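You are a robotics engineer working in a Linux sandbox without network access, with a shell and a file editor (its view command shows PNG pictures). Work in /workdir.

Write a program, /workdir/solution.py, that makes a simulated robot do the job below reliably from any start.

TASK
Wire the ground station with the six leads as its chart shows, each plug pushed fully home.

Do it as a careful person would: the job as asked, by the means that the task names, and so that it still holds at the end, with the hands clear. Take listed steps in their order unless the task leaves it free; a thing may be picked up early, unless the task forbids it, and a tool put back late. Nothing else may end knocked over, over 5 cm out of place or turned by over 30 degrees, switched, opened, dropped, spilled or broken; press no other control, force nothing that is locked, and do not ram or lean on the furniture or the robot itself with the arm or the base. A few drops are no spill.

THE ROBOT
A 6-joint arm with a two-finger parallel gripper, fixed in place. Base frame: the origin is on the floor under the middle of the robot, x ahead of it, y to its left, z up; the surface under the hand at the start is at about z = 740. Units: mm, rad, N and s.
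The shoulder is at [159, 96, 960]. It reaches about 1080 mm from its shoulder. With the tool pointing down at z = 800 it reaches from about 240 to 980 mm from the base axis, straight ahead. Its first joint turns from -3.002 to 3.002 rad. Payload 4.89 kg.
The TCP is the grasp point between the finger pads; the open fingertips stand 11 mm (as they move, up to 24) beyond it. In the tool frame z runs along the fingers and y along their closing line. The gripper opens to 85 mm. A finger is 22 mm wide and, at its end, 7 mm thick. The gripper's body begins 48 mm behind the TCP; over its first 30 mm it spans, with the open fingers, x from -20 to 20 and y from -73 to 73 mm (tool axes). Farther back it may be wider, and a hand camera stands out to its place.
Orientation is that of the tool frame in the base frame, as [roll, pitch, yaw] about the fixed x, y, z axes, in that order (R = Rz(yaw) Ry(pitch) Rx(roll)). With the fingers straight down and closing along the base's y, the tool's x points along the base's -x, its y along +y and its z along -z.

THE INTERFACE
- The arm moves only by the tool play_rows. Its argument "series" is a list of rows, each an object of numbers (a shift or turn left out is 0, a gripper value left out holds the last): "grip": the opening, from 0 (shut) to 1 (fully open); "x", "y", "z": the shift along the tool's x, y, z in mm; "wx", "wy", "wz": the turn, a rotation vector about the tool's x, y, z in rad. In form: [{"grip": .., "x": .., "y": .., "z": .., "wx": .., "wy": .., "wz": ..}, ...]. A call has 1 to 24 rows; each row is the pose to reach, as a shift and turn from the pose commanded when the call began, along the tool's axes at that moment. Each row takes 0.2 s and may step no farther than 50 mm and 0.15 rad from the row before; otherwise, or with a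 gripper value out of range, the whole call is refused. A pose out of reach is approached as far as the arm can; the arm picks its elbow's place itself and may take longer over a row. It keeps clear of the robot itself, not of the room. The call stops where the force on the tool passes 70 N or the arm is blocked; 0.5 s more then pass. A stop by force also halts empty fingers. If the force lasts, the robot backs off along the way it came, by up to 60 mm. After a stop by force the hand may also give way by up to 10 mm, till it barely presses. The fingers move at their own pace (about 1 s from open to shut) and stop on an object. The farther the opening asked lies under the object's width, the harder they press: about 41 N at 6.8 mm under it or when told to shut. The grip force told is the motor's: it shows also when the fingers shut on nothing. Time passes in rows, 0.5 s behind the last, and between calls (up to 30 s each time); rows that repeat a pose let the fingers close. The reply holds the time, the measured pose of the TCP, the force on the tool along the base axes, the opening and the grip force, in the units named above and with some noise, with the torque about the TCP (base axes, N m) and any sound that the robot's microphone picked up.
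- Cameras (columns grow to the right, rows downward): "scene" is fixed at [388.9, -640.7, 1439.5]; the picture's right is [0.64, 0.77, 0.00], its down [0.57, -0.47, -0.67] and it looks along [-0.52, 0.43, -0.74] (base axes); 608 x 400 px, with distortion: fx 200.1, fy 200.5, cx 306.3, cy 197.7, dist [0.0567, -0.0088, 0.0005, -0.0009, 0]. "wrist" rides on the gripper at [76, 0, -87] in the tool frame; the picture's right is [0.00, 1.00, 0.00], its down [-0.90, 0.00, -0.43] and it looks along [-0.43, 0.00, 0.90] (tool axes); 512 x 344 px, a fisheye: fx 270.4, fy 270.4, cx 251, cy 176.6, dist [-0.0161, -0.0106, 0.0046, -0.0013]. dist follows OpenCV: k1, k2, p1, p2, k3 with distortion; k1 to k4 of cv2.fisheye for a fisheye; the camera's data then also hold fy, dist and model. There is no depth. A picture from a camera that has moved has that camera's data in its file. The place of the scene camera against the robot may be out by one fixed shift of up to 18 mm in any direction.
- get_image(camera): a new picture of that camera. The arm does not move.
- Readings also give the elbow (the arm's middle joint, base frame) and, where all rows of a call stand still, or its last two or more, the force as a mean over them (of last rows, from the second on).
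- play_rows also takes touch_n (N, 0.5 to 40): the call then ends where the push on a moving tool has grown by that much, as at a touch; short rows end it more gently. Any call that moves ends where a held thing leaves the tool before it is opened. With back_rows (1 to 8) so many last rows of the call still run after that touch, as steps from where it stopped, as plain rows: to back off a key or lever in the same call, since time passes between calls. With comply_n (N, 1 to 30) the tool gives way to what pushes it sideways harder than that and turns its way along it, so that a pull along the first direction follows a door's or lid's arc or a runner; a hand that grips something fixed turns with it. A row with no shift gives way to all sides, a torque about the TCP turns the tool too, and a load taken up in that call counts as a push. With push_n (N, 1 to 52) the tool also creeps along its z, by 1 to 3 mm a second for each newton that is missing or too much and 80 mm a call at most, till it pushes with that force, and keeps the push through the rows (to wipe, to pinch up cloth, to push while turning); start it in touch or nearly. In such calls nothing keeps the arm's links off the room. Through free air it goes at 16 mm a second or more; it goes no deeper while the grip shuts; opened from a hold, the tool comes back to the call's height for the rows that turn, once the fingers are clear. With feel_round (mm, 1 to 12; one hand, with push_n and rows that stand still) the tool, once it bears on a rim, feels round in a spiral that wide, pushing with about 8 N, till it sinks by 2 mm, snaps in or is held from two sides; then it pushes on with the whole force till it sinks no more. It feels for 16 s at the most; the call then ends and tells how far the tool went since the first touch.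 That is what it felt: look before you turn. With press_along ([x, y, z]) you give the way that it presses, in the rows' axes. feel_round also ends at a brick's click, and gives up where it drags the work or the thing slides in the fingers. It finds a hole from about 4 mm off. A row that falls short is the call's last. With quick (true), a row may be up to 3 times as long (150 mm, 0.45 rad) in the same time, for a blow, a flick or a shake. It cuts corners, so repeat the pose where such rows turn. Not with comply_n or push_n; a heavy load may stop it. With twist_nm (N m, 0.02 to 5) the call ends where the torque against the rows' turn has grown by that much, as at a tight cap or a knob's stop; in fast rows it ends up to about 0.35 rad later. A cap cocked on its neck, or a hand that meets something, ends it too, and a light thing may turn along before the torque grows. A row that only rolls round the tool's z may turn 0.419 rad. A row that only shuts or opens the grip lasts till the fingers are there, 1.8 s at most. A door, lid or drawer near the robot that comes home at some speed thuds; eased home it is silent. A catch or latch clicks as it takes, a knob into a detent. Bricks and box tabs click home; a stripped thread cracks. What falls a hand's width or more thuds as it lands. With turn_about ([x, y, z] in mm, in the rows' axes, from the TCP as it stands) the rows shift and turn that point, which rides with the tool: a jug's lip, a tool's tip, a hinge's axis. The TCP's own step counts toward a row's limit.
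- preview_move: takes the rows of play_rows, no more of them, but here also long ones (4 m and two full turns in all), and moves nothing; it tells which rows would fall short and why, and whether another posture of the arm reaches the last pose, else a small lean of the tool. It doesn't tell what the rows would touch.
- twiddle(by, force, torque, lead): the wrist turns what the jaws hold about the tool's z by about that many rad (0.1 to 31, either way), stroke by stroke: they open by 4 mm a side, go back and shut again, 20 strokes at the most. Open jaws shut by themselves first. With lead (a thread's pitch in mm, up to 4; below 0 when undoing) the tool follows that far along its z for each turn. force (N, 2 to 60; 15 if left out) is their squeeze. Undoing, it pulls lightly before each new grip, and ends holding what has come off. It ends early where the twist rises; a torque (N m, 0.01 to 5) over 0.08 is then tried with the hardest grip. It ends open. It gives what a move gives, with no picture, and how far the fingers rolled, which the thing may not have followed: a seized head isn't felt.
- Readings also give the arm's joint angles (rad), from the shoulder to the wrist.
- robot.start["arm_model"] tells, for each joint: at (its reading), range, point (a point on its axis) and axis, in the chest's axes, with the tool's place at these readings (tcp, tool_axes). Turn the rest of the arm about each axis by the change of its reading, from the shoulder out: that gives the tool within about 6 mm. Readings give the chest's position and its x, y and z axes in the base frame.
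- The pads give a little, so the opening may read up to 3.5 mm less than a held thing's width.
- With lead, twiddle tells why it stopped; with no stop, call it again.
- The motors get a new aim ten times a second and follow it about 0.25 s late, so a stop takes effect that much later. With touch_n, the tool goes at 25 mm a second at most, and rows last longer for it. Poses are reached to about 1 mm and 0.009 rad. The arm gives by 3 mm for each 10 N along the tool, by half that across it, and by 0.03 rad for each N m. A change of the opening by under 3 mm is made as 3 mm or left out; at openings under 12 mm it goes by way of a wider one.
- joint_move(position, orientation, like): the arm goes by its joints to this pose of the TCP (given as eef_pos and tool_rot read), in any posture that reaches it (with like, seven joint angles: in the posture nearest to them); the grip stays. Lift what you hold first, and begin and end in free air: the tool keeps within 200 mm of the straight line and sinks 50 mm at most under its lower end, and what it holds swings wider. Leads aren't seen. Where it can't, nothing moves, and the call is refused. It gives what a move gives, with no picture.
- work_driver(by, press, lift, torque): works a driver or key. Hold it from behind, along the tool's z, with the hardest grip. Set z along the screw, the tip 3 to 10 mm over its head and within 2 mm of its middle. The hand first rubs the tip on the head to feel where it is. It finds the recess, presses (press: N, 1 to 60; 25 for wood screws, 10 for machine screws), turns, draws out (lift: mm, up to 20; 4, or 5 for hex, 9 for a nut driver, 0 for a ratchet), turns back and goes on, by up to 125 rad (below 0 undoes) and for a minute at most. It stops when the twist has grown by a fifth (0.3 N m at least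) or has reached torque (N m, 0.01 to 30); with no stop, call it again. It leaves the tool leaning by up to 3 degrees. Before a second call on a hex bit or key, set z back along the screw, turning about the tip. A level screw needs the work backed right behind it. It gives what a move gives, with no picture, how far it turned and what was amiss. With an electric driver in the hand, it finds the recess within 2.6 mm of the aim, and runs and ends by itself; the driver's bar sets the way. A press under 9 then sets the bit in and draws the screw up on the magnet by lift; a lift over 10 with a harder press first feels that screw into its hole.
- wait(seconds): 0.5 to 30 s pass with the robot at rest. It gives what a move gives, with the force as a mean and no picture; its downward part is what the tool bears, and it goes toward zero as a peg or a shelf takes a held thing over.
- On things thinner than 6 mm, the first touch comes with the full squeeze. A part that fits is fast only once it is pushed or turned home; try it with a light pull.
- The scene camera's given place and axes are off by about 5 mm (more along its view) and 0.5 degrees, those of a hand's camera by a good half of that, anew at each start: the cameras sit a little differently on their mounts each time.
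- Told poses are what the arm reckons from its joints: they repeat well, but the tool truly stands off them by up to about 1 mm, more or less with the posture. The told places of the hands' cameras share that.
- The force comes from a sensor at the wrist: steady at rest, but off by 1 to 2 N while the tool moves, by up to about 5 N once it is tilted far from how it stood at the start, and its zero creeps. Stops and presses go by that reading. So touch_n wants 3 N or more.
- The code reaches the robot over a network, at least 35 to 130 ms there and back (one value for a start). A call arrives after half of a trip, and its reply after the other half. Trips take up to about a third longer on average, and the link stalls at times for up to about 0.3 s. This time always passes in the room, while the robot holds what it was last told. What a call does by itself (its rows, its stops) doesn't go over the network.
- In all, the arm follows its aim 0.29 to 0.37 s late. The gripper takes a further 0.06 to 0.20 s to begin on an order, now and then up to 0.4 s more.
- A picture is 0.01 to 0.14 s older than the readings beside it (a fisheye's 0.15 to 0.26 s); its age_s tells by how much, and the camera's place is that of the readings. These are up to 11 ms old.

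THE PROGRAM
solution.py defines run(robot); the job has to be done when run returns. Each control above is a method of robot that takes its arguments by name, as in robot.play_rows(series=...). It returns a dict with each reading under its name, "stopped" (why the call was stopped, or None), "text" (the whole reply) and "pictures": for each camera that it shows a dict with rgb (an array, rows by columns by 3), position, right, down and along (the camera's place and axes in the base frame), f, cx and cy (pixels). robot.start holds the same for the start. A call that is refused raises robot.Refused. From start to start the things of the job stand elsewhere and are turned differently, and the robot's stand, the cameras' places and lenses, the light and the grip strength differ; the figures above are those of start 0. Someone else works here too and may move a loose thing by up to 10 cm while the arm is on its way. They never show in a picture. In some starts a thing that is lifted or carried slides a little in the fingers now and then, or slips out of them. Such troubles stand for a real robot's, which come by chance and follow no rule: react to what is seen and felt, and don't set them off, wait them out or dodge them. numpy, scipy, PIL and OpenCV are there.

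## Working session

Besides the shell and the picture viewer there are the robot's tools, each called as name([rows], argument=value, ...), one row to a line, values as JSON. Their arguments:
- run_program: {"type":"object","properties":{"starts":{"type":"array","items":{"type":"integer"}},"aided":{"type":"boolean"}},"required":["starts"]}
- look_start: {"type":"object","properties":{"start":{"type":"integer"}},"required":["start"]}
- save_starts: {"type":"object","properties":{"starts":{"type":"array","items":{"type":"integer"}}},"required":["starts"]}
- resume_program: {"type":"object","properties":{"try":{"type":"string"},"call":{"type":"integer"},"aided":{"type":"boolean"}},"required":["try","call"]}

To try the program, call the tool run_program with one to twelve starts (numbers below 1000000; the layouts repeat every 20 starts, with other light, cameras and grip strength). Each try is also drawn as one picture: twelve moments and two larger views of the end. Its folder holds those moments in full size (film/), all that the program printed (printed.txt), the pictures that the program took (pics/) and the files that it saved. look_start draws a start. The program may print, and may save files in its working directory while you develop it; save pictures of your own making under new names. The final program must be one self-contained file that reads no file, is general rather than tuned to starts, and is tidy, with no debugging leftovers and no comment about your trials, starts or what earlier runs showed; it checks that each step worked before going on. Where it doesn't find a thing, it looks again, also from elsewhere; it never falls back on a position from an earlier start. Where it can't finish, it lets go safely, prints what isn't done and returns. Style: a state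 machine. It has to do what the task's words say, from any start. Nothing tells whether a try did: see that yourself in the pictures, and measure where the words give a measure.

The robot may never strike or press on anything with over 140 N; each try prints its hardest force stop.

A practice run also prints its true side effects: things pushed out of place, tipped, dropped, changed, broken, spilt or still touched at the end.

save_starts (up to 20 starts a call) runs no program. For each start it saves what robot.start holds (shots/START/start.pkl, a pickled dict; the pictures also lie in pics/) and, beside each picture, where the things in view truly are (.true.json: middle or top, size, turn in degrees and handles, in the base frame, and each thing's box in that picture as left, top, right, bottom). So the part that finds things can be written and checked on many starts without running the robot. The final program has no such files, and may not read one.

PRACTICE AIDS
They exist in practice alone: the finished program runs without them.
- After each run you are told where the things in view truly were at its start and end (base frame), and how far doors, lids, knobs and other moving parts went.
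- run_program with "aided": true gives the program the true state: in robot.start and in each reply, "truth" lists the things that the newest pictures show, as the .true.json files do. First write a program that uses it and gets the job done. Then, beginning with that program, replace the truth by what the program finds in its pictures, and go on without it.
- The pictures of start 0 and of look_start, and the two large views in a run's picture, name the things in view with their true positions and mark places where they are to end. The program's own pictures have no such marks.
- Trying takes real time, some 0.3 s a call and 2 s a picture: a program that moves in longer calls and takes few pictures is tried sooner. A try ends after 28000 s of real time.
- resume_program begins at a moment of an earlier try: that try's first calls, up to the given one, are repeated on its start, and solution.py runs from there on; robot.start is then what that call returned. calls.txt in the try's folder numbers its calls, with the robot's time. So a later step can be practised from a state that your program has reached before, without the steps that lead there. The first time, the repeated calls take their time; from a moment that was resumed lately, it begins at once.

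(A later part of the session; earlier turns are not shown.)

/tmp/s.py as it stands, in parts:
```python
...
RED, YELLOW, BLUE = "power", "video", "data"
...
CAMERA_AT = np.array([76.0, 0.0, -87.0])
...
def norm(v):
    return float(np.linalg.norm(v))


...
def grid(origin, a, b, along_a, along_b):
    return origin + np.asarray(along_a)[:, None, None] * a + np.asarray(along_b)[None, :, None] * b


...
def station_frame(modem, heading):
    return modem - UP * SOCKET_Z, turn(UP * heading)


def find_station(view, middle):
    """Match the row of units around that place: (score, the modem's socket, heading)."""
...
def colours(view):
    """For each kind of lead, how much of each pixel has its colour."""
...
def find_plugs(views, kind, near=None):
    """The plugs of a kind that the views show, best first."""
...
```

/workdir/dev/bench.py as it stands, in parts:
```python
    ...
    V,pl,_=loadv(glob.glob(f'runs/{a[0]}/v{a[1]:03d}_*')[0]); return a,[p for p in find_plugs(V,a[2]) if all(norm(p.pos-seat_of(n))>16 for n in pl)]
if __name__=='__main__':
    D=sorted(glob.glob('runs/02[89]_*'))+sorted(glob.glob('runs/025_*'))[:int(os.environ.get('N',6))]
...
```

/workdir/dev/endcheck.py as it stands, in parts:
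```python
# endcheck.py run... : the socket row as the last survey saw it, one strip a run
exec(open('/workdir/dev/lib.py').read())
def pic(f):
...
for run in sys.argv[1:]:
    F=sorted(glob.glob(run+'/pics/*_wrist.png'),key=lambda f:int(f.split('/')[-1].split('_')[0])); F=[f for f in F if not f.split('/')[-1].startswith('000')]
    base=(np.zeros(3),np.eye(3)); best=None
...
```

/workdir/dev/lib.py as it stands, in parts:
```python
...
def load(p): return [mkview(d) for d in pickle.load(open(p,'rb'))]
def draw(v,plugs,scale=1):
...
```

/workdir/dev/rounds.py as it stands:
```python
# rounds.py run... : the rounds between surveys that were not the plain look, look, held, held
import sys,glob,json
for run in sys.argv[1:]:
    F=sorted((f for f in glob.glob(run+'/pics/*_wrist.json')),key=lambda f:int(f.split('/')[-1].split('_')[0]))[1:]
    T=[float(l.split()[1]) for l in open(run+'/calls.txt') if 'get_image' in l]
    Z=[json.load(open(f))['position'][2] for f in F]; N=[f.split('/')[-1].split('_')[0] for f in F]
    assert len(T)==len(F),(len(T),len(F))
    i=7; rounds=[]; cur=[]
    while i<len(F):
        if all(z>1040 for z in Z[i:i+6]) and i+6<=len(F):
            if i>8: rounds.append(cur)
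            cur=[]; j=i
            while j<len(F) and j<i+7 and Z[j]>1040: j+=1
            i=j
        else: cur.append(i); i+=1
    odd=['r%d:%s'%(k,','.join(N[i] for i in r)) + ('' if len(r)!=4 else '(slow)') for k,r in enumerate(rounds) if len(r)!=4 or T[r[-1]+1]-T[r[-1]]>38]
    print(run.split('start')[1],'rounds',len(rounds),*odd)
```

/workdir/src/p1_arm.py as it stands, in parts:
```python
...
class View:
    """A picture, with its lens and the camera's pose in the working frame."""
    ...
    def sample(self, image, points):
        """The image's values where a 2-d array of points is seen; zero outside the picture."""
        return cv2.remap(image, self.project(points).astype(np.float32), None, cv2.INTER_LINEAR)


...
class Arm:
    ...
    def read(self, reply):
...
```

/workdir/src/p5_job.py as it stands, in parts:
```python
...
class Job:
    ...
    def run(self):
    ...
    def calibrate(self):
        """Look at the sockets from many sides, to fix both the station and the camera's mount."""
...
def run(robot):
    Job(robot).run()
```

run_program(starts=[112,113,114,115,116,117,118,119,1002,2007,3011,4016])

```text
start 112: the program ran to its end; ended at 1006 s after 708 calls; force stops 0; side effects: none; picture: runs/035_start112/film.png
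truly, at the start (base frame, mm): power lead middle [544.0, -136.0, 743.0]; power plug middle [650.0, -185.0, 746.0], turned 54.0 degrees; power plug middle [624.0, -221.0, 746.0], turned 54.0 degrees; power lead middle [280.0, -361.0, 743.0]; power plug middle [394.0, -377.0, 746.0], turned 71.0 degrees; power plug middle [380.0, -419.0, 746.0], turned 71.0 degrees; power lead middle [245.0, -432.0, 743.0]; power plug middle [356.0, -464.0, 746.0], turned 63.0 degrees; power plug middle [336.0, -503.0, 746.0], turned 63.0 degrees; video lead middle [407.0, -235.0, 745.0]; video plug middle [473.0, -333.0, 746.0], turned 23.0 degrees; video plug middle [432.0, -350.0, 746.0], turned 25.0 degrees; video lead middle [175.0, -511.0, 743.0]; video plug middle [284.0, -557.0, 746.0], turned 56.0 degrees; video plug middle [259.0, -594.0, 746.0], turned 56.0 degrees; data lead middle [454.0, -260.0, 743.0]
truly, at the end (base frame, mm): power lead middle [562.0, -433.0, 868.0]; power plug middle [642.0, -324.0, 797.0], turned 45.0 degrees; power plug middle [455.0, -511.0, 797.0], turned -134.0 degrees; power lead middle [509.0, -550.0, 813.0]; power plug middle [498.0, -468.0, 797.0], turned 46.0 degrees; power plug middle [431.0, -535.0, 797.0], turned -135.0 degrees; power lead middle [415.0, -645.0, 851.0]; power plug middle [407.0, -559.0, 797.0], turned -45.0 degrees; power plug middle [327.0, -639.0, 797.0], turned -135.0 degrees; video lead middle [630.0, -381.0, 823.0]; video plug middle [546.0, -420.0, 794.0], turned -135.0 degrees; video plug middle [616.0, -349.0, 795.0], turned -136.0 degrees; video lead middle [437.0, -550.0, 838.0]; video plug middle [356.0, -610.0, 795.0], turned -135.0 degrees; video plug middle [522.0, -444.0, 795.0], turned 44.0 degrees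; data lead middle [646.0, -381.0, 824.0]
All six leads are plugged in.

start 113: the program ran to its end; ended at 1028 s after 728 calls; force stops 0; side effects: none; picture: runs/035_start113/film.png
truly, at the start (base frame, mm): power lead middle [572.0, -222.0, 743.0]; power plug middle [688.0, -222.0, 746.0], turned 79.0 degrees; power plug middle [680.0, -265.0, 746.0], turned 79.0 degrees; power lead middle [477.0, -397.0, 743.0]; power plug middle [576.0, -457.0, 746.0], turned 48.0 degrees; power plug middle [546.0, -490.0, 746.0], turned 48.0 degrees; power lead middle [395.0, -477.0, 743.0]; power plug middle [490.0, -542.0, 746.0], turned 45.0 degrees; power plug middle [459.0, -573.0, 746.0], turned 45.0 degrees; video lead middle [544.0, -343.0, 743.0]; video plug middle [646.0, -402.0, 746.0], turned 49.0 degrees; video plug middle [617.0, -435.0, 746.0], turned 49.0 degrees; video lead middle [298.0, -509.0, 743.0]; video plug middle [392.0, -580.0, 746.0], turned 42.0 degrees; video plug middle [359.0, -610.0, 746.0], turned 42.0 degrees; data lead middle [496.0, -270.0, 742.0]
truly, at the end (base frame, mm): power lead middle [718.0, -520.0, 854.0]; power plug middle [783.0, -395.0, 797.0], turned 45.0 degrees; power plug middle [597.0, -581.0, 797.0], turned -135.0 degrees; power lead middle [654.0, -618.0, 815.0]; power plug middle [639.0, -539.0, 797.0], turned 45.0 degrees; power plug middle [573.0, -605.0, 797.0], turned -136.0 degrees; power lead middle [561.0, -694.0, 843.0]; power plug middle [549.0, -629.0, 797.0], turned -45.0 degrees; power plug middle [468.0, -710.0, 797.0], turned -136.0 degrees; video lead middle [777.0, -460.0, 817.0]; video plug middle [758.0, -420.0, 795.0], turned 45.0 degrees; video plug middle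 [687.0, -491.0, 794.0], turned -135.0 degrees; video lead middle [576.0, -608.0, 817.0]; video plug middle [663.0, -515.0, 795.0], turned 135.0 degrees; data lead middle [790.0, -450.0, 830.0]; data plug middle [834.0, -343.0, 797.0], turned -135.0 degrees
All six leads are plugged in.

start 114: the program ran to its end; ended at 1070 s after 799 calls; force stops 0; side effects: none; picture: runs/035_start114/film.png
truly, at the start (base frame, mm): power lead middle [444.0, -124.0, 743.0]; power plug middle [551.0, -169.0, 746.0], turned 56.0 degrees; power plug middle [526.0, -206.0, 746.0], turned 56.0 degrees; power lead middle [274.0, -334.0, 745.0]; power plug middle [341.0, -421.0, 746.0], turned 21.0 degrees; power plug middle [306.0, -450.0, 746.0], turned 26.0 degrees; power lead middle [180.0, -413.0, 743.0]; power plug middle [268.0, -489.0, 746.0], turned 38.0 degrees; power plug middle [233.0, -516.0, 746.0], turned 38.0 degrees; video lead middle [290.0, -300.0, 743.0]; video plug middle [407.0, -319.0, 746.0], turned 69.0 degrees; video plug middle [392.0, -360.0, 746.0], turned 70.0 degrees; video lead middle [117.0, -480.0, 743.0]; video plug middle [171.0, -585.0, 746.0], turned 16.0 degrees; video plug middle [129.0, -598.0, 746.0], turned 16.0 degrees; data lead middle [389.0, -190.0, 742.0]
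truly, at the end (base frame, mm): power lead middle [486.0, -427.0, 868.0]; power plug middle [571.0, -324.0, 797.0], turned 45.0 degrees; power plug middle [385.0, -511.0, 797.0], turned -134.0 degrees; power lead middle [441.0, -551.0, 816.0]; power plug middle [427.0, -468.0, 797.0], turned 45.0 degrees; power plug middle [361.0, -535.0, 797.0], turned -135.0 degrees; power lead middle [342.0, -647.0, 846.0]; power plug middle [337.0, -559.0, 797.0], turned -46.0 degrees; power plug middle [256.0, -639.0, 797.0], turned -134.0 degrees; video lead middle [402.0, -565.0, 850.0]; video plug middle [286.0, -610.0, 795.0], turned 46.0 degrees; video plug middle [451.0, -444.0, 795.0], turned 135.0 degrees; video lead middle [553.0, -393.0, 827.0]; video plug middle [475.0, -420.0, 794.0], turned -135.0 degrees; video plug middle [546.0, -349.0, 795.0], turned -135.0 degrees; data lead middle [577.0, -384.0, 830.0]
All six leads are plugged in.

start 115: the program ran to its end; ended at 1060 s after 780 calls; force stops 0; side effects: none; picture: runs/035_start115/film.png
truly, at the start (base frame, mm): power lead middle [450.0, -179.0, 742.0]; power plug middle [538.0, -255.0, 746.0], turned 38.0 degrees; power plug middle [503.0, -282.0, 746.0], turned 38.0 degrees; power lead middle [253.0, -401.0, 742.0]; power plug middle [360.0, -448.0, 746.0], turned 55.0 degrees; power plug middle [334.0, -484.0, 746.0], turned 55.0 degrees; power lead middle [255.0, -505.0, 743.0]; power plug middle [352.0, -569.0, 746.0], turned 46.0 degrees; power plug middle [322.0, -600.0, 746.0], turned 46.0 degrees; video lead middle [364.0, -403.0, 743.0]; video plug middle [474.0, -447.0, 746.0], turned 57.0 degrees; video plug middle [450.0, -484.0, 746.0], turned 57.0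 degrees; video lead middle [161.0, -522.0, 743.0]; video plug middle [228.0, -620.0, 746.0], turned 24.0 degrees; video plug middle [188.0, -638.0, 746.0], turned 24.0 degrees; data lead middle [434.0, -297.0, 742.0]
truly, at the end (base frame, mm): power lead middle [537.0, -546.0, 864.0]; power plug middle [606.0, -430.0, 797.0], turned -45.0 degrees; power plug middle [420.0, -617.0, 797.0], turned -135.0 degrees; power lead middle [487.0, -628.0, 832.0]; power plug middle [462.0, -574.0, 797.0], turned 44.0 degrees; power plug middle [396.0, -641.0, 797.0], turned -135.0 degrees; power lead middle [379.0, -729.0, 830.0]; power plug middle [372.0, -665.0, 797.0], turned -44.0 degrees; power plug middle [291.0, -745.0, 797.0], turned -135.0 degrees; video lead middle [591.0, -527.0, 832.0]; video plug middle [581.0, -455.0, 795.0], turned -45.0 degrees; video plug middle [510.0, -526.0, 795.0], turned -135.0 degrees; video lead middle [441.0, -670.0, 850.0]; video plug middle [321.0, -716.0, 795.0], turned -135.0 degrees; video plug middle [486.0, -550.0, 795.0], turned -136.0 degrees; data lead middle [633.0, -490.0, 846.0]
All six leads are plugged in.

start 116: the program ran to its end; ended at 1066 s after 737 calls; force stops 0; side effects: none; picture: runs/035_start116/film.png
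truly, at the start (base frame, mm): power lead middle [559.0, -60.0, 742.0]; power plug middle [639.0, -144.0, 746.0], turned 32.0 degrees; power plug middle [601.0, -168.0, 746.0], turned 32.0 degrees; power lead middle [412.0, -375.0, 743.0]; power plug middle [512.0, -435.0, 746.0], turned 48.0 degrees; power plug middle [482.0, -468.0, 746.0], turned 48.0 degrees; power lead middle [259.0, -434.0, 743.0]; power plug middle [374.0, -446.0, 746.0], turned 73.0 degrees; power plug middle [361.0, -488.0, 746.0], turned 73.0 degrees; video lead middle [501.0, -269.0, 743.0]; video plug middle [590.0, -347.0, 746.0], turned 38.0 degrees; video plug middle [555.0, -375.0, 746.0], turned 38.0 degrees; video lead middle [258.0, -524.0, 743.0]; video plug middle [349.0, -600.0, 746.0], turned 40.0 degrees; video plug middle [315.0, -628.0, 746.0], turned 40.0 degrees; data lead middle [526.0, -192.0, 742.0]
truly, at the end (base frame, mm): power lead middle [632.0, -424.0, 871.0]; power plug middle [713.0, -324.0, 797.0], turned 45.0 degrees; power plug middle [526.0, -510.0, 797.0], turned -135.0 degrees; power lead middle [584.0, -549.0, 816.0]; power plug middle [569.0, -468.0, 797.0], turned 44.0 degrees; power plug middle [502.0, -535.0, 797.0], turned -134.0 degrees; power lead middle [490.0, -624.0, 837.0]; power plug middle [478.0, -559.0, 797.0], turned -46.0 degrees; power plug middle [397.0, -639.0, 797.0], turned -135.0 degrees; video lead middle [703.0, -377.0, 845.0]; video plug middle [617.0, -420.0, 795.0], turned -134.0 degrees; video plug middle [687.0, -349.0, 795.0], turned -134.0 degrees; video lead middle [515.0, -549.0, 830.0]; video plug middle [427.0, -610.0, 794.0], turned -135.0 degrees; video plug middle [592.0, -444.0, 795.0], turned -136.0 degrees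; data lead middle [722.0, -374.0, 822.0]
All six leads are plugged in.

start 117: the program ran to its end; ended at 1127 s after 792 calls; force stops 0; side effects: none; picture: runs/035_start117/film.png
truly, at the start (base frame, mm): power lead middle [539.0, -219.0, 742.0]; power plug middle [622.0, -299.0, 746.0], turned 35.0 degrees; power plug middle [586.0, -324.0, 746.0], turned 35.0 degrees; power lead middle [369.0, -482.0, 743.0]; power plug middle [466.0, -546.0, 746.0], turned 45.0 degrees; power plug middle [435.0, -578.0, 746.0], turned 45.0 degrees; power lead middle [262.0, -574.0, 743.0]; power plug middle [372.0, -613.0, 746.0], turned 60.0 degrees; power plug middle [349.0, -651.0, 746.0], turned 60.0 degrees; video lead middle [496.0, -371.0, 743.0]; video plug middle [546.0, -482.0, 746.0], turned 14.0 degrees; video plug middle [500.0, -485.0, 746.0], turned 16.0 degrees; video lead middle [270.0, -638.0, 743.0]; video plug middle [339.0, -734.0, 746.0], turned 25.0 degrees; data lead middle [534.0, -350.0, 743.0]; data plug middle [632.0, -401.0, 744.0], turned 48.0 degrees
truly, at the end (base frame, mm): power lead middle [646.0, -578.0, 855.0]; power plug middle [713.0, -465.0, 797.0], turned 45.0 degrees; power plug middle [526.0, -652.0, 797.0], turned -134.0 degrees; power lead middle [575.0, -694.0, 814.0]; power plug middle [569.0, -610.0, 797.0], turned -45.0 degrees; power plug middle [502.0, -676.0, 797.0], turned -136.0 degrees; power lead middle [485.0, -762.0, 817.0]; power plug middle [478.0, -700.0, 797.0], turned -46.0 degrees; power plug middle [397.0, -780.0, 797.0], turned -135.0 degrees; video lead middle [691.0, -522.0, 835.0]; video plug middle [687.0, -491.0, 795.0], turned -46.0 degrees; video plug middle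 [617.0, -561.0, 795.0], turned 45.0 degrees; video lead middle [498.0, -653.0, 865.0]; video plug middle [592.0, -585.0, 795.0], turned 46.0 degrees; data lead middle [719.0, -521.0, 820.0]; data plug middle [642.0, -536.0, 797.0], turned -136.0 degrees
All six leads are plugged in.

start 118: the program ran to its end; ended at 1058 s after 729 calls; force stops 0; side effects: none; picture: runs/035_start118/film.png
truly, at the start (base frame, mm): power lead middle [476.0, -165.0, 743.0]; power plug middle [592.0, -172.0, 746.0], turned 75.0 degrees; power plug middle [581.0, -214.0, 746.0], turned 75.0 degrees; power lead middle [309.0, -367.0, 743.0]; power plug middle [410.0, -414.0, 746.0], turned 63.0 degrees; power plug middle [390.0, -454.0, 746.0], turned 63.0 degrees; power lead middle [202.0, -389.0, 743.0]; power plug middle [316.0, -413.0, 746.0], turned 68.0 degrees; power plug middle [299.0, -453.0, 746.0], turned 66.0 degrees; video lead middle [378.0, -322.0, 743.0]; video plug middle [486.0, -370.0, 746.0], turned 55.0 degrees; video plug middle [461.0, -406.0, 746.0], turned 55.0 degrees; video lead middle [150.0, -383.0, 744.0]; video plug middle [217.0, -480.0, 746.0], turned 28.0 degrees; video plug middle [177.0, -499.0, 746.0], turned 24.0 degrees; data lead middle [408.0, -261.0, 742.0]
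truly, at the end (base frame, mm): power lead middle [563.0, -432.0, 868.0]; power plug middle [642.0, -324.0, 797.0], turned 45.0 degrees; power plug middle [456.0, -511.0, 797.0], turned -134.0 degrees; power lead middle [509.0, -546.0, 809.0]; power plug middle [498.0, -468.0, 797.0], turned 45.0 degrees; power plug middle [431.0, -535.0, 797.0], turned -135.0 degrees; power lead middle [422.0, -624.0, 843.0]; power plug middle [408.0, -559.0, 797.0], turned -44.0 degrees; power plug middle [327.0, -640.0, 797.0], turned -135.0 degrees; video lead middle [628.0, -383.0, 822.0]; video plug middle [546.0, -420.0, 795.0], turned -134.0 degrees; video plug middle [616.0, -349.0, 795.0], turned -135.0 degrees; video lead middle [477.0, -566.0, 851.0]; video plug middle [522.0, -444.0, 795.0], turned -136.0 degrees; data lead middle [646.0, -379.0, 817.0]; data plug middle [693.0, -273.0, 797.0], turned -135.0 degrees
All six leads are plugged in.

start 119: the program ran to its end; ended at 1704 s after 1336 calls; force stops 0; side effects: none; picture: runs/035_start119/film.png
truly, at the start (base frame, mm): power lead middle [644.0, -102.0, 742.0]; power plug middle [684.0, -210.0, 746.0], turned 9.0 degrees; power plug middle [641.0, -217.0, 746.0], turned 9.0 degrees; power lead middle [393.0, -372.0, 743.0]; power plug middle [502.0, -410.0, 746.0], turned 60.0 degrees; power plug middle [480.0, -448.0, 746.0], turned 60.0 degrees; power lead middle [358.0, -444.0, 743.0]; power plug middle [449.0, -515.0, 746.0], turned 41.0 degrees; power plug middle [416.0, -544.0, 746.0], turned 41.0 degrees; video lead middle [564.0, -278.0, 746.0]; video plug middle [600.0, -389.0, 746.0], turned 7.0 degrees; video plug middle [556.0, -395.0, 746.0], turned 7.0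 degrees; video lead middle [332.0, -527.0, 743.0]; video plug middle [403.0, -621.0, 746.0], turned 26.0 degrees; video plug middle [363.0, -641.0, 746.0], turned 26.0 degrees; data lead middle [476.0, -260.0, 742.0]
truly, at the end (base frame, mm): power lead middle [672.0, -469.0, 859.0]; power plug middle [748.0, -359.0, 797.0], turned 45.0 degrees; power plug middle [562.0, -547.0, 797.0], turned -134.0 degrees; power lead middle [615.0, -586.0, 815.0]; power plug middle [604.0, -503.0, 797.0], turned 44.0 degrees; power plug middle [537.0, -570.0, 797.0], turned -135.0 degrees; power lead middle [521.0, -677.0, 867.0]; power plug middle [433.0, -675.0, 797.0], turned -135.0 degrees; power plug middle [513.0, -594.0, 797.0], turned -135.0 degrees; video lead middle [554.0, -562.0, 817.0]; video plug middle [463.0, -645.0, 795.0], turned 45.0 degrees; video plug middle [628.0, -479.0, 794.0], turned -136.0 degrees; video lead middle [738.0, -415.0, 847.0]; video plug middle [652.0, -455.0, 795.0], turned -135.0 degrees; video plug middle [723.0, -385.0, 795.0], turned -135.0 degrees; data lead middle [747.0, -415.0, 816.0]
All six leads are plugged in.

start 1002: the program ran to its end; ended at 1119 s after 757 calls; force stops 0; side effects: none; picture: runs/035_start1002/film.png
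truly, at the start (base frame, mm): power lead middle [718.0, -121.0, 743.0]; power plug middle [801.0, -202.0, 746.0], turned 35.0 degrees; power plug middle [765.0, -227.0, 746.0], turned 35.0 degrees; power lead middle [493.0, -434.0, 743.0]; power plug middle [601.0, -477.0, 746.0], turned 58.0 degrees; power plug middle [577.0, -514.0, 746.0], turned 58.0 degrees; power lead middle [350.0, -452.0, 744.0]; power plug middle [465.0, -459.0, 746.0], turned 75.0 degrees; power plug middle [456.0, -494.0, 746.0], turned 79.0 degrees; video lead middle [527.0, -372.0, 743.0]; video plug middle [642.0, -398.0, 746.0], turned 67.0 degrees; video plug middle [625.0, -438.0, 746.0], turned 67.0 degrees; video lead middle [350.0, -502.0, 744.0]; video plug middle [414.0, -599.0, 746.0], turned 23.0 degrees; video plug middle [375.0, -619.0, 746.0], turned 23.0 degrees; data lead middle [632.0, -281.0, 742.0]
truly, at the end (base frame, mm): power lead middle [731.0, -457.0, 872.0]; power plug middle [818.0, -359.0, 797.0], turned 40.0 degrees; power plug middle [633.0, -547.0, 797.0], turned -135.0 degrees; power lead middle [685.0, -585.0, 811.0]; power plug middle [674.0, -504.0, 797.0], turned 44.0 degrees; power plug middle [608.0, -570.0, 797.0], turned -135.0 degrees; power lead middle [592.0, -674.0, 845.0]; power plug middle [584.0, -594.0, 797.0], turned -45.0 degrees; power plug middle [503.0, -675.0, 797.0], turned -135.0 degrees; video lead middle [804.0, -423.0, 825.0]; video plug middle [723.0, -456.0, 795.0], turned -135.0 degrees; video plug middle [793.0, -385.0, 795.0], turned -135.0 degrees; video lead middle [621.0, -585.0, 834.0]; video plug middle [698.0, -479.0, 795.0], turned -136.0 degrees; data lead middle [823.0, -417.0, 823.0]; data plug middle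 [870.0, -309.0, 797.0], turned -136.0 degrees
All six leads are plugged in.

start 2007: the program ran to its end; ended at 1075 s after 707 calls; force stops 0; side effects: none; picture: runs/035_start2007/film.png
truly, at the start (base frame, mm): power lead middle [546.0, -300.0, 743.0]; power plug middle [656.0, -339.0, 746.0], turned 59.0 degrees; power plug middle [633.0, -377.0, 746.0], turned 59.0 degrees; power lead middle [389.0, -468.0, 743.0]; power plug middle [451.0, -566.0, 746.0], turned 21.0 degrees; power plug middle [410.0, -581.0, 746.0], turned 22.0 degrees; power lead middle [242.0, -518.0, 743.0]; power plug middle [329.0, -594.0, 746.0], turned 38.0 degrees; power plug middle [295.0, -621.0, 746.0], turned 38.0 degrees; video lead middle [386.0, -398.0, 744.0]; video plug middle [481.0, -454.0, 746.0], turned 39.0 degrees; video plug middle [458.0, -502.0, 746.0], turned 45.0 degrees; video lead middle [119.0, -586.0, 742.0]; video plug middle [215.0, -654.0, 746.0], turned 44.0 degrees; video plug middle [183.0, -685.0, 746.0], turned 44.0 degrees; data lead middle [461.0, -370.0, 742.0]
truly, at the end (base frame, mm): power lead middle [564.0, -576.0, 867.0]; power plug middle [642.0, -465.0, 797.0], turned 45.0 degrees; power plug middle [456.0, -652.0, 797.0], turned -135.0 degrees; power lead middle [513.0, -687.0, 814.0]; power plug middle [498.0, -609.0, 797.0], turned 45.0 degrees; power plug middle [431.0, -676.0, 797.0], turned -135.0 degrees; power lead middle [421.0, -764.0, 833.0]; power plug middle [408.0, -700.0, 797.0], turned -44.0 degrees; power plug middle [327.0, -781.0, 797.0], turned -135.0 degrees; video lead middle [630.0, -565.0, 817.0]; video plug middle [617.0, -491.0, 794.0], turned -45.0 degrees; video plug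 middle [546.0, -562.0, 795.0], turned -134.0 degrees; video lead middle [478.0, -707.0, 850.0]; video plug middle [356.0, -751.0, 794.0], turned -135.0 degrees; video plug middle [522.0, -585.0, 795.0], turned -136.0 degrees; data lead middle [647.0, -526.0, 832.0]
All six leads are plugged in.

start 3011: the program ran to its end; ended at 1099 s after 785 calls; force stops 0; side effects: none; picture: runs/035_start3011/film.png
truly, at the start (base frame, mm): power lead middle [623.0, -151.0, 743.0]; power plug middle [730.0, -197.0, 746.0], turned 59.0 degrees; power plug middle [704.0, -232.0, 746.0], turned 54.0 degrees; power lead middle [362.0, -367.0, 743.0]; power plug middle [471.0, -405.0, 746.0], turned 63.0 degrees; power plug middle [454.0, -434.0, 746.0], turned 62.0 degrees; power lead middle [349.0, -341.0, 745.0]; power plug middle [391.0, -448.0, 746.0], turned 6.0 degrees; power plug middle [349.0, -458.0, 746.0], turned 13.0 degrees; video lead middle [445.0, -336.0, 744.0]; video plug middle [565.0, -348.0, 746.0], turned 76.0 degrees; video plug middle [549.0, -386.0, 746.0], turned 73.0 degrees; video lead middle [184.0, -489.0, 743.0]; video plug middle [301.0, -499.0, 746.0], turned 74.0 degrees; video plug middle [289.0, -542.0, 746.0], turned 74.0 degrees; data lead middle [550.0, -192.0, 742.0]
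truly, at the end (base frame, mm): power lead middle [620.0, -413.0, 865.0]; power plug middle [713.0, -324.0, 797.0], turned 45.0 degrees; power plug middle [526.0, -511.0, 797.0], turned -135.0 degrees; power lead middle [575.0, -552.0, 813.0]; power plug middle [568.0, -468.0, 797.0], turned 45.0 degrees; power plug middle [502.0, -535.0, 797.0], turned -135.0 degrees; power lead middle [483.0, -648.0, 845.0]; power plug middle [479.0, -559.0, 797.0], turned -45.0 degrees; power plug middle [397.0, -639.0, 797.0], turned -135.0 degrees; video lead middle [649.0, -368.0, 798.0]; video plug middle [687.0, -349.0, 794.0], turned -44.0 degrees; video plug middle [617.0, -420.0, 794.0], turned 135.0 degrees; video lead middle [537.0, -552.0, 870.0]; video plug middle [592.0, -444.0, 795.0], turned 45.0 degrees; video plug middle [427.0, -610.0, 795.0], turned -135.0 degrees; data lead middle [716.0, -380.0, 821.0]
All six leads are plugged in.

start 4016: the program ran to its end; ended at 972 s after 702 calls; force stops 0; side effects: none; picture: runs/035_start4016/film.png
truly, at the start (base frame, mm): power lead middle [559.0, -60.0, 742.0]; power plug middle [639.0, -145.0, 746.0], turned 32.0 degrees; power plug middle [601.0, -168.0, 746.0], turned 32.0 degrees; power lead middle [412.0, -375.0, 743.0]; power plug middle [512.0, -435.0, 746.0], turned 48.0 degrees; power plug middle [482.0, -468.0, 746.0], turned 48.0 degrees; power lead middle [259.0, -434.0, 743.0]; power plug middle [374.0, -446.0, 746.0], turned 73.0 degrees; power plug middle [361.0, -488.0, 746.0], turned 73.0 degrees; video lead middle [501.0, -270.0, 743.0]; video plug middle [589.0, -348.0, 746.0], turned 38.0 degrees; video plug middle [555.0, -375.0, 746.0], turned 38.0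 degrees; video lead middle [258.0, -525.0, 743.0]; video plug middle [349.0, -600.0, 746.0], turned 40.0 degrees; video plug middle [315.0, -628.0, 746.0], turned 40.0 degrees; data lead middle [526.0, -193.0, 742.0]
truly, at the end (base frame, mm): power lead middle [632.0, -424.0, 871.0]; power plug middle [713.0, -324.0, 797.0], turned 44.0 degrees; power plug middle [526.0, -511.0, 797.0], turned -135.0 degrees; power lead middle [585.0, -548.0, 819.0]; power plug middle [568.0, -468.0, 797.0], turned 45.0 degrees; power plug middle [502.0, -535.0, 797.0], turned -135.0 degrees; power lead middle [487.0, -622.0, 824.0]; power plug middle [478.0, -559.0, 797.0], turned -45.0 degrees; power plug middle [397.0, -639.0, 797.0], turned -135.0 degrees; video lead middle [703.0, -377.0, 845.0]; video plug middle [617.0, -420.0, 795.0], turned -135.0 degrees; video plug middle [687.0, -349.0, 795.0], turned -135.0 degrees; video lead middle [514.0, -550.0, 832.0]; video plug middle [427.0, -610.0, 794.0], turned -135.0 degrees; video plug middle [592.0, -444.0, 795.0], turned -170.0 degrees; data lead middle [722.0, -373.0, 822.0]
All six leads are plugged in.
```

```bash
cd /workdir; python3 dev/rounds.py runs/035_start*; python3 dev/endcheck.py runs/035_start*
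```

```text
1002 rounds 13 r9:601,604
112 rounds 12
113 rounds 12 r0:060,063,071,079(slow)
114 rounds 14 r10:660,663 r11:697,700
115 rounds 13 r0:060,063,071,079(slow) r1:149,153
116 rounds 12 r11:707,710,716,720(slow)
117 rounds 14 r10:650,653 r11:693,696
118 rounds 12
119 rounds 34 r8:540,543,550,556(slow) r10: r11: r12: r13: r14: r15: r16: r17: r18: r19: r20: r21: r22: r23: r24: r25:1039,1042 r26:1078,1081 r27:1121,1124 r28:1151,1154 r29:1184,1187 r30:1217,1220 r31:1249,1252
2007 rounds 12
3011 rounds 14 r9:592,595 r10:630,633,639
4016 rounds 12
```

View /workdir/view/a.png

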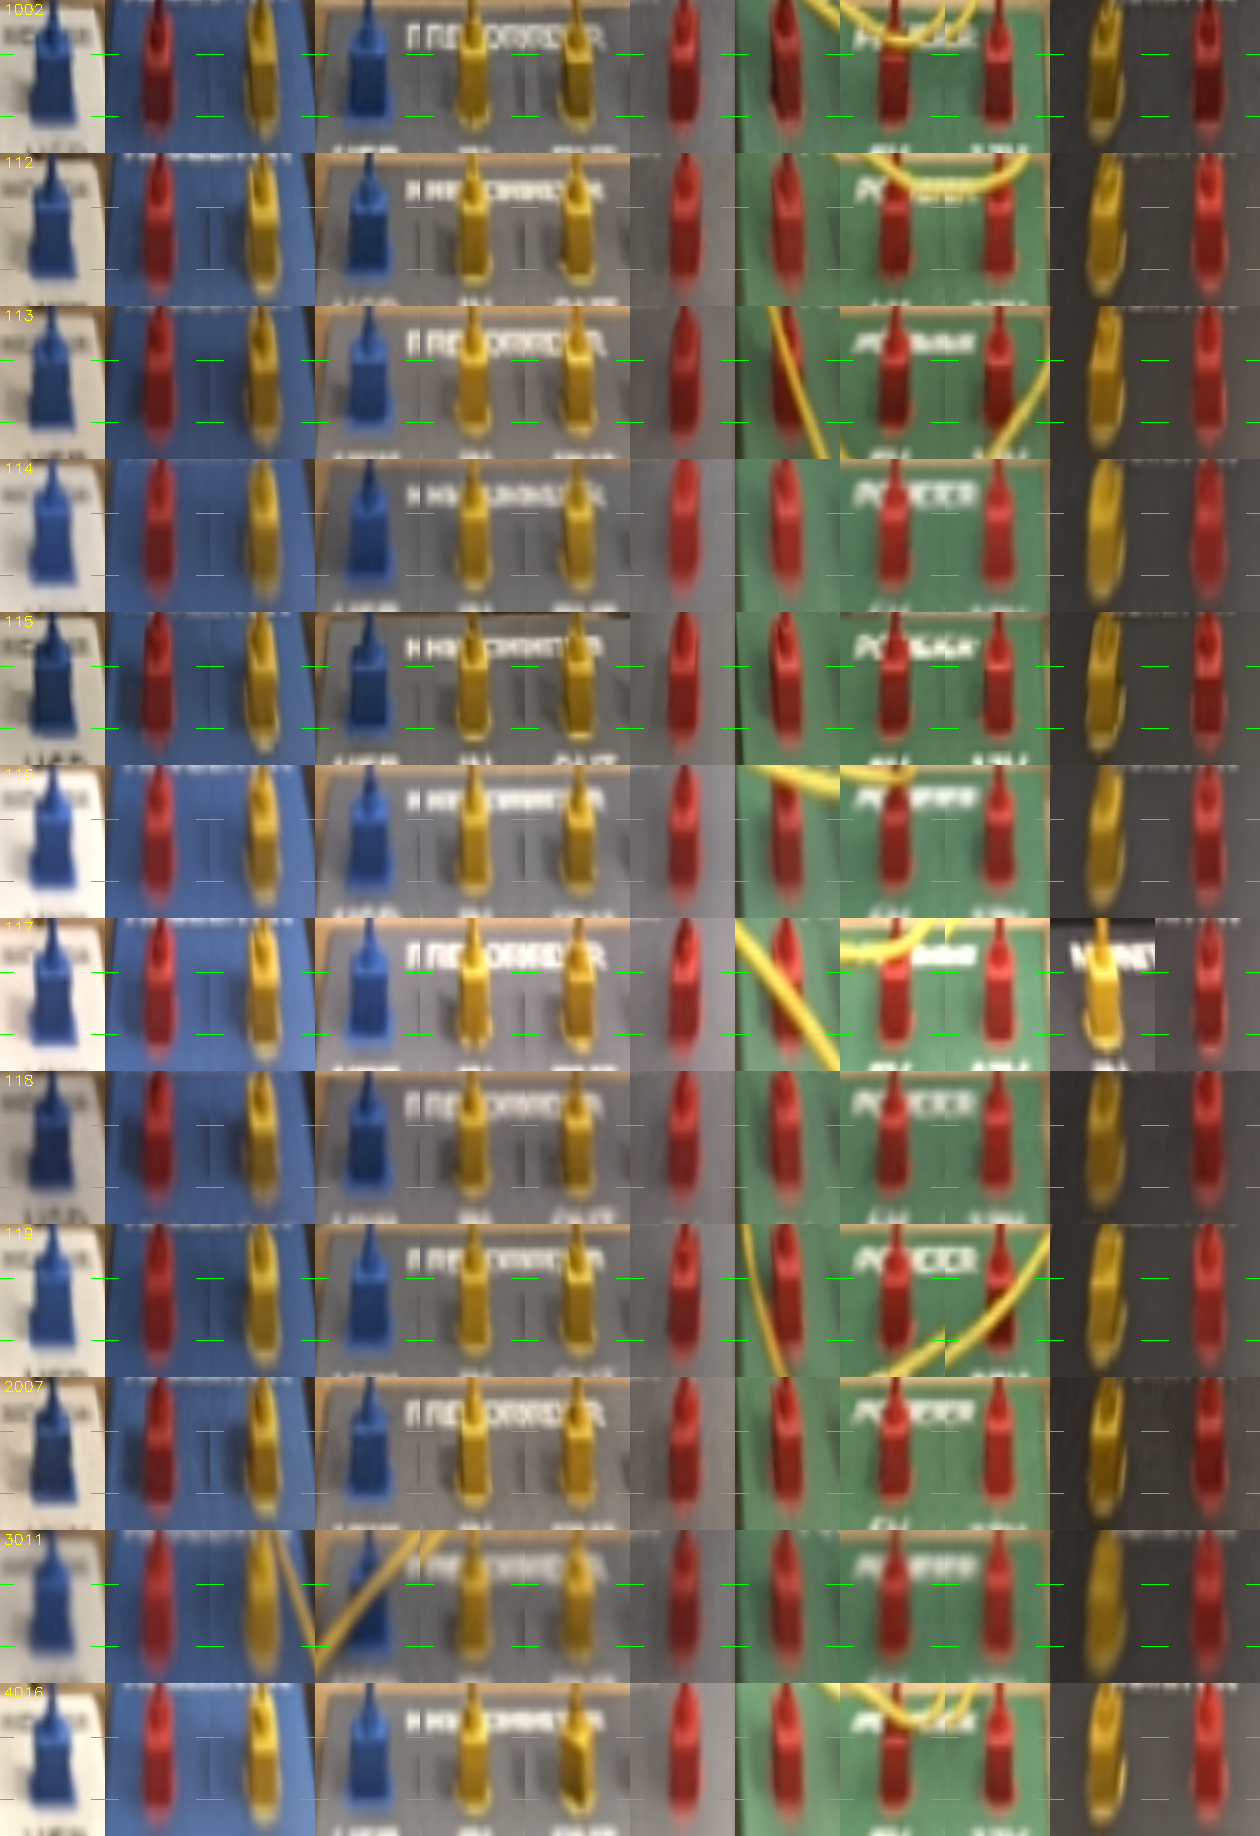

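```bash
cd /workdir; cat > dev/fin.py <<'E'
# helpers for tries of the final build: views from the saved pictures
exec(open('/workdir/dev/lib.py').read())
def pic(f):
    d=json.load(open(f[:-3]+'json')); d={k:np.array(v) if isinstance(v,list) else v for k,v in d.items()}; d['rgb']=cv2.imread(f)[...,::-1].copy(); return d
def num(f): return int(f.split('/')[-1].split('_')[0])
def setup(run):
    F=sorted(glob.glob(run+'/pics/*_wrist.png'),key=num)[1:]; base=(np.zeros(3),np.eye(3))
    for f in F[:3]:
        v=View(pic(f),base); m=find_station(v,v.pos+v.rot[:,2]*(v.pos[2]-780)/-v.rot[2,2])
        if m[0]>0.5: break
    frame,mount=calibrate([pic(x) for x in F[F.index(f)+1:F.index(f)+7]],station_frame(*m[1:]))
    def view(f,opening=85):
        p=pic(f); cam=np.column_stack([p['right'],p['down'],p['along']]); c=np.array([[0,-0.903,-0.43],[1,0,0],[0,-0.43,0.903]])
        rot=cam@c.T; pos=p['position']-rot@CAMERA_AT
        v=View(p,frame,mount,(((pos-frame[0])@frame[1],frame[1].T@rot),opening)); v.frame=frame; return v
    return F,view
E
cat > /tmp/a.py <<'E'
exec(open('/workdir/dev/fin.py').read())
F,view=setup('runs/035_start119'); N=[num(f) for f in F]
print([n for n in N if 590<n<760])
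i=N.index(1039); 
k=[j for j,n in enumerate(N) if n>556][0]+7+4
ims=[]
for r in range(0,4):
    V=[view(f) for f in F[k+7*r:k+7*r+7]]
    P=find_plugs(V,YELLOW); print(N[k+7*r],P)
    if r==0: ims+=[draw(v,P,1.2) for v in V if v.pos[1]<-330][:3]
for n in (1039,1042,1078,1121,1151,1184,1217,1249,N[N.index(1252)+8]): ims.append(draw(view(F[N.index(n)]),[],1.2))
cv2.imwrite('view/a.png',np.vstack([np.hstack(ims[i:i+3]) for i in range(0,12,3)]))
E
python3 /tmp/a.py
```

```text
[641, 644, 647, 650, 653, 656, 659, 663, 666, 673, 677, 694, 697, 700, 703, 706, 709, 712, 716, 719, 722, 725, 728, 731, 734, 737, 740, 743, 746, 749, 752, 755, 758]
694 []
716 []
737 [v(-252.7 -197.4 9.5 h-116 t29 r53 m0.49)]
758 []
```

View /workdir/view/a.png

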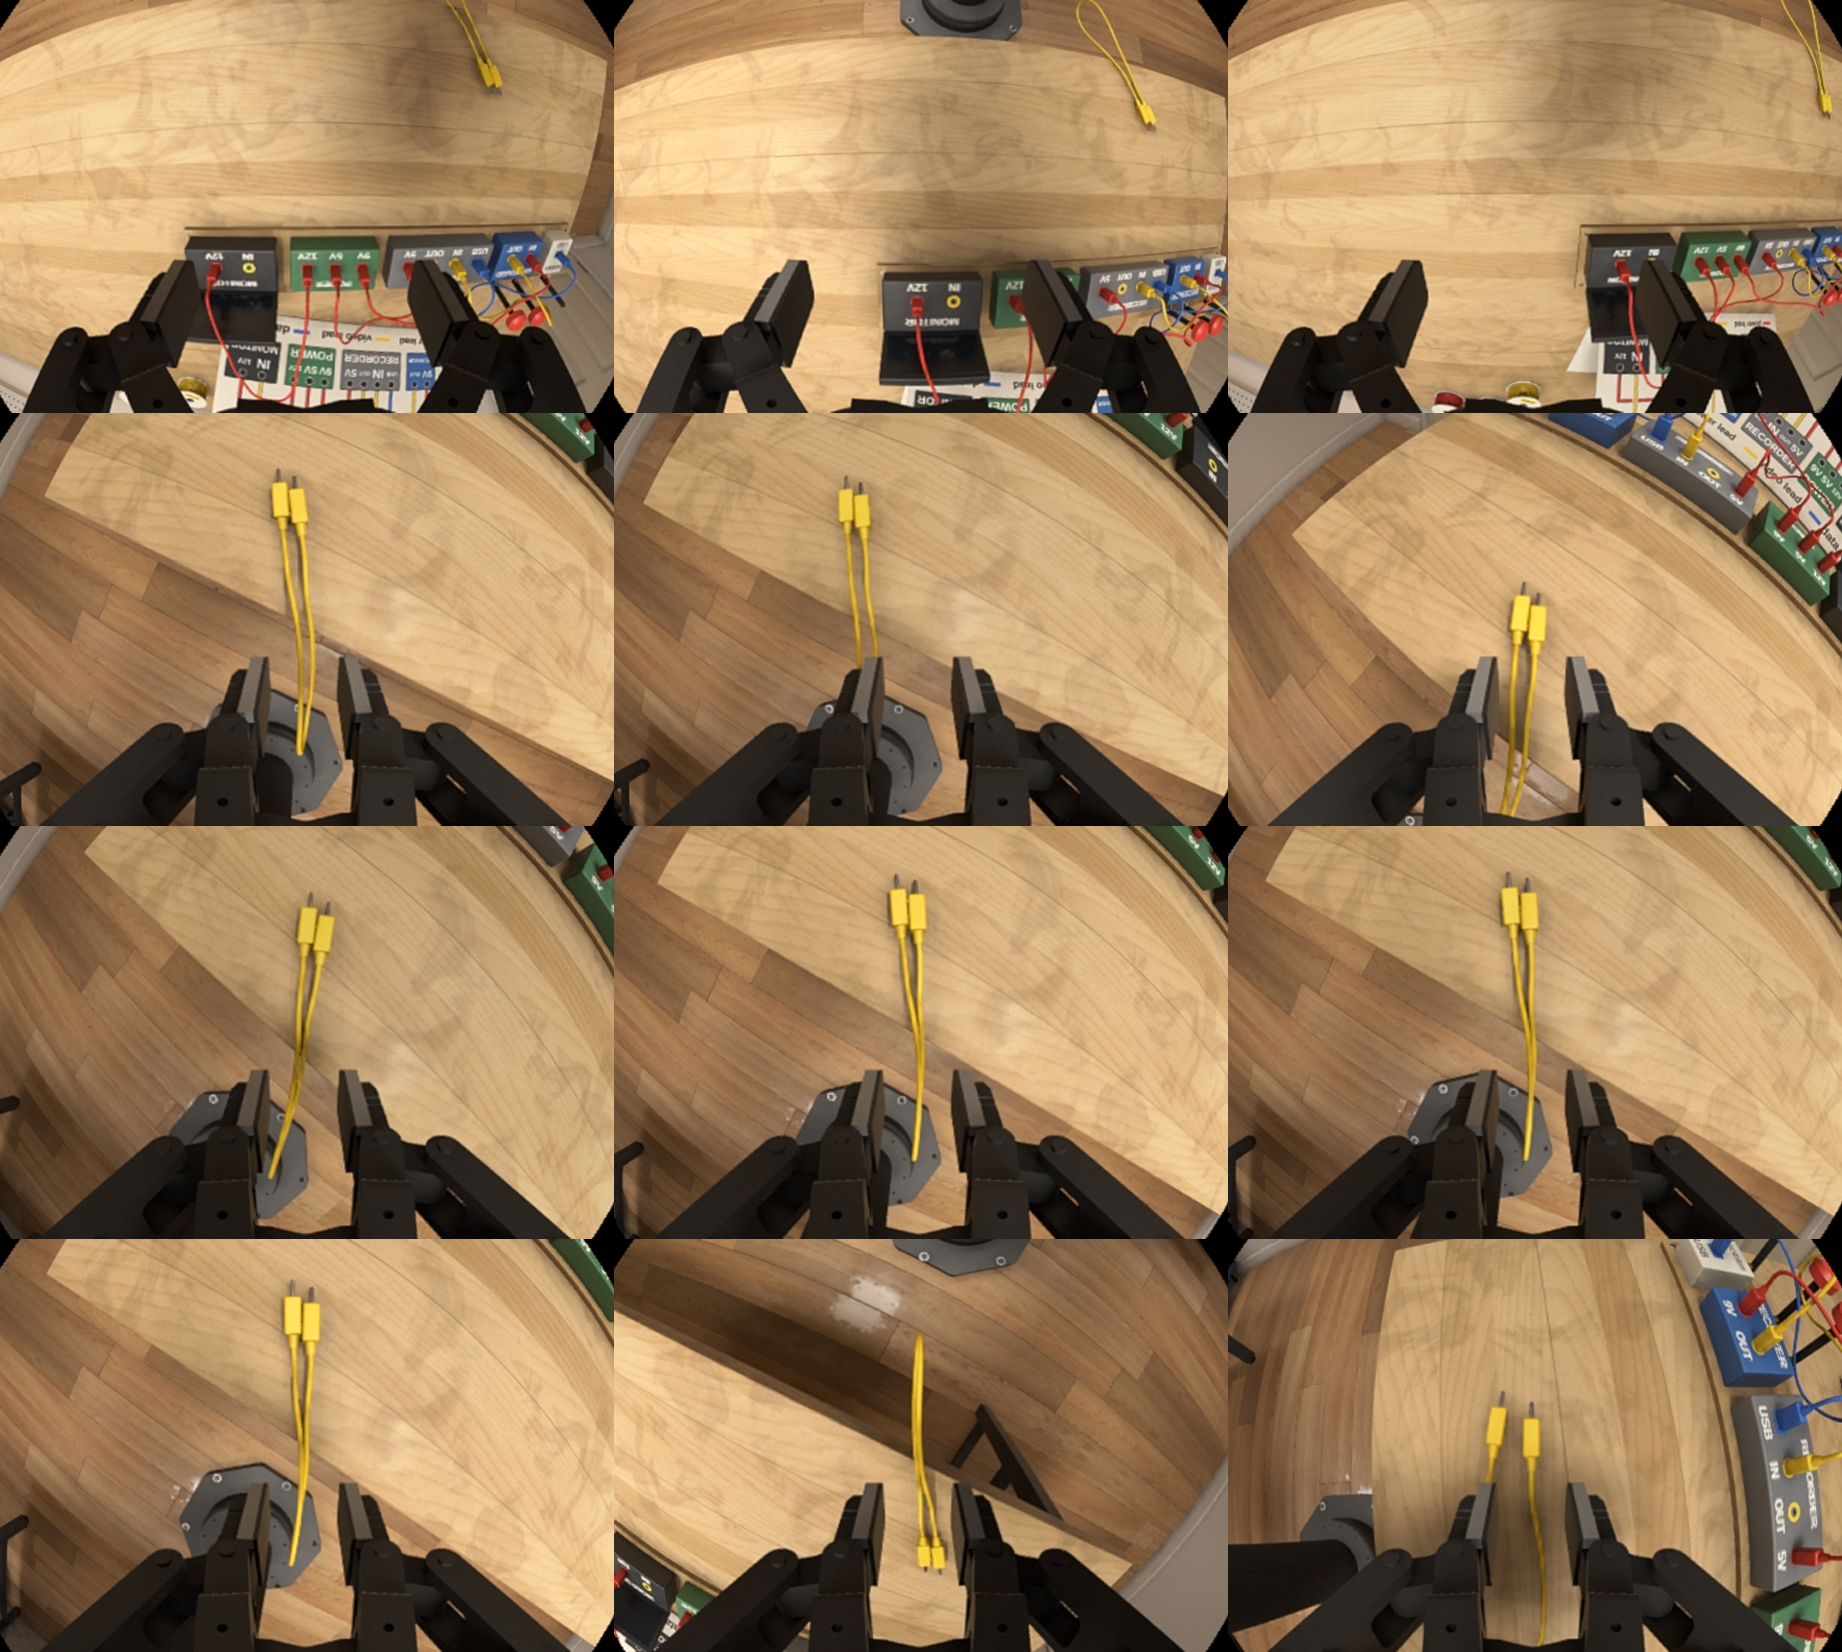

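```bash
cd /workdir; cat dev/top.py; cat > dev/ftop.py <<'E'
# ftop.py run k... : top view of the k-th surveys of a try of the final build
exec(open('/workdir/dev/fin.py').read())
def surveys(F):
    Z=[json.load(open(f[:-3]+'json'))['position'][2] for f in F]; i=7; out=[]
    while i<len(F):
        if all(z>1040 for z in Z[i:i+6]) and i+6<=len(F):
            j=i
            while j<len(F) and j<i+7 and Z[j]>1040: j+=1
            out.append(F[i:j]); i=j
        else: i+=1
    return out
def mosaic(V,c=1.6):
    P=grid(np.array([0,0,3.]),X,Y,np.arange(90,-400,-c),np.arange(140,-760,-c)); acc=0; w=0
    for v in V:
        colours(v); k=v.sample(v.open,P)*(np.linalg.norm(P-v.pos,axis=-1)/400)**-14; acc=acc+v.sample(v.rgb.astype(np.float32),P)*k[...,None]; w=w+k
    return (acc/(w[...,None]+1e-12))[...,::-1].astype(np.uint8).copy()
if __name__=='__main__' and 'ftop' in sys.argv[0]:
    ims=[]
    for a in sys.argv[1:]:
        if not a.isdigit(): F,view=setup(a); S=surveys(F); run=a; continue
        im=mosaic([view(f) for f in S[int(a)]]); cv2.putText(im,run.split('start')[1]+' '+a,(3,14),0,0.5,(0,255,255),1); ims.append(im)
    while len(ims)%3: ims.append(ims[0]*0)
    cv2.imwrite('view/a.png',np.vstack([np.hstack(ims[i:i+3]) for i in range(0,len(ims),3)]))
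E
python3 dev/ftop.py runs/035_start119 0 1 2 3 4 5 6 7 8 9 10 32
```

```text
# top.py run n ... : top-down mosaic of the table from survey views
exec(open('/workdir/dev/lib.py').read())
ims=[]; cell=float(os.environ.get('CELL',1.15)); Z=float(os.environ.get('Z',3))
for a in sys.argv[1:]:
    if not a[0].isdigit(): run=a; continue
    V,pl,more=loadv(glob.glob(f'{run}/v{int(a):03d}_*.pkl')[0])
    G=grid(UP*Z,X,Y,np.arange(float(os.environ.get('X1',20)),-350,-cell),np.arange(90,-680,-cell)); acc=0; W=1e-12
    for v in V:
        colours(v); w=v.sample(v.open,G)*np.exp(-np.linalg.norm((G-v.pos)[...,:2],axis=-1)/10)
        acc=acc+v.sample(v.rgb.astype(np.float32),G)*w[...,None]; W=W+w*1.0
    im=np.ascontiguousarray((acc/np.maximum(W,1e-30)[...,None]).clip(0,255).astype(np.uint8)[...,::-1]) if 0 else None
    best=np.array([np.where(v.sample(v.open,G)>.99,-np.linalg.norm((G-v.pos)[...,:2],axis=-1),-1e9) for v in V]).argmax(0)
    im=np.ascontiguousarray(np.take_along_axis(np.array([v.sample(v.rgb,G) for v in V]),best[None,...,None],0)[0][...,::-1])
    cv2.putText(im,f'{run[-3:]} {a}',(3,16),0,0.55,(0,255,255),2); ims.append(im)
c=int(os.environ.get('C',2))
while len(ims)%c: ims.append(ims[0]*0)
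cv2.imwrite('view/a.png',np.vstack([np.hstack(ims[i:i+c]) for i in range(0,len(ims),c)]))
```

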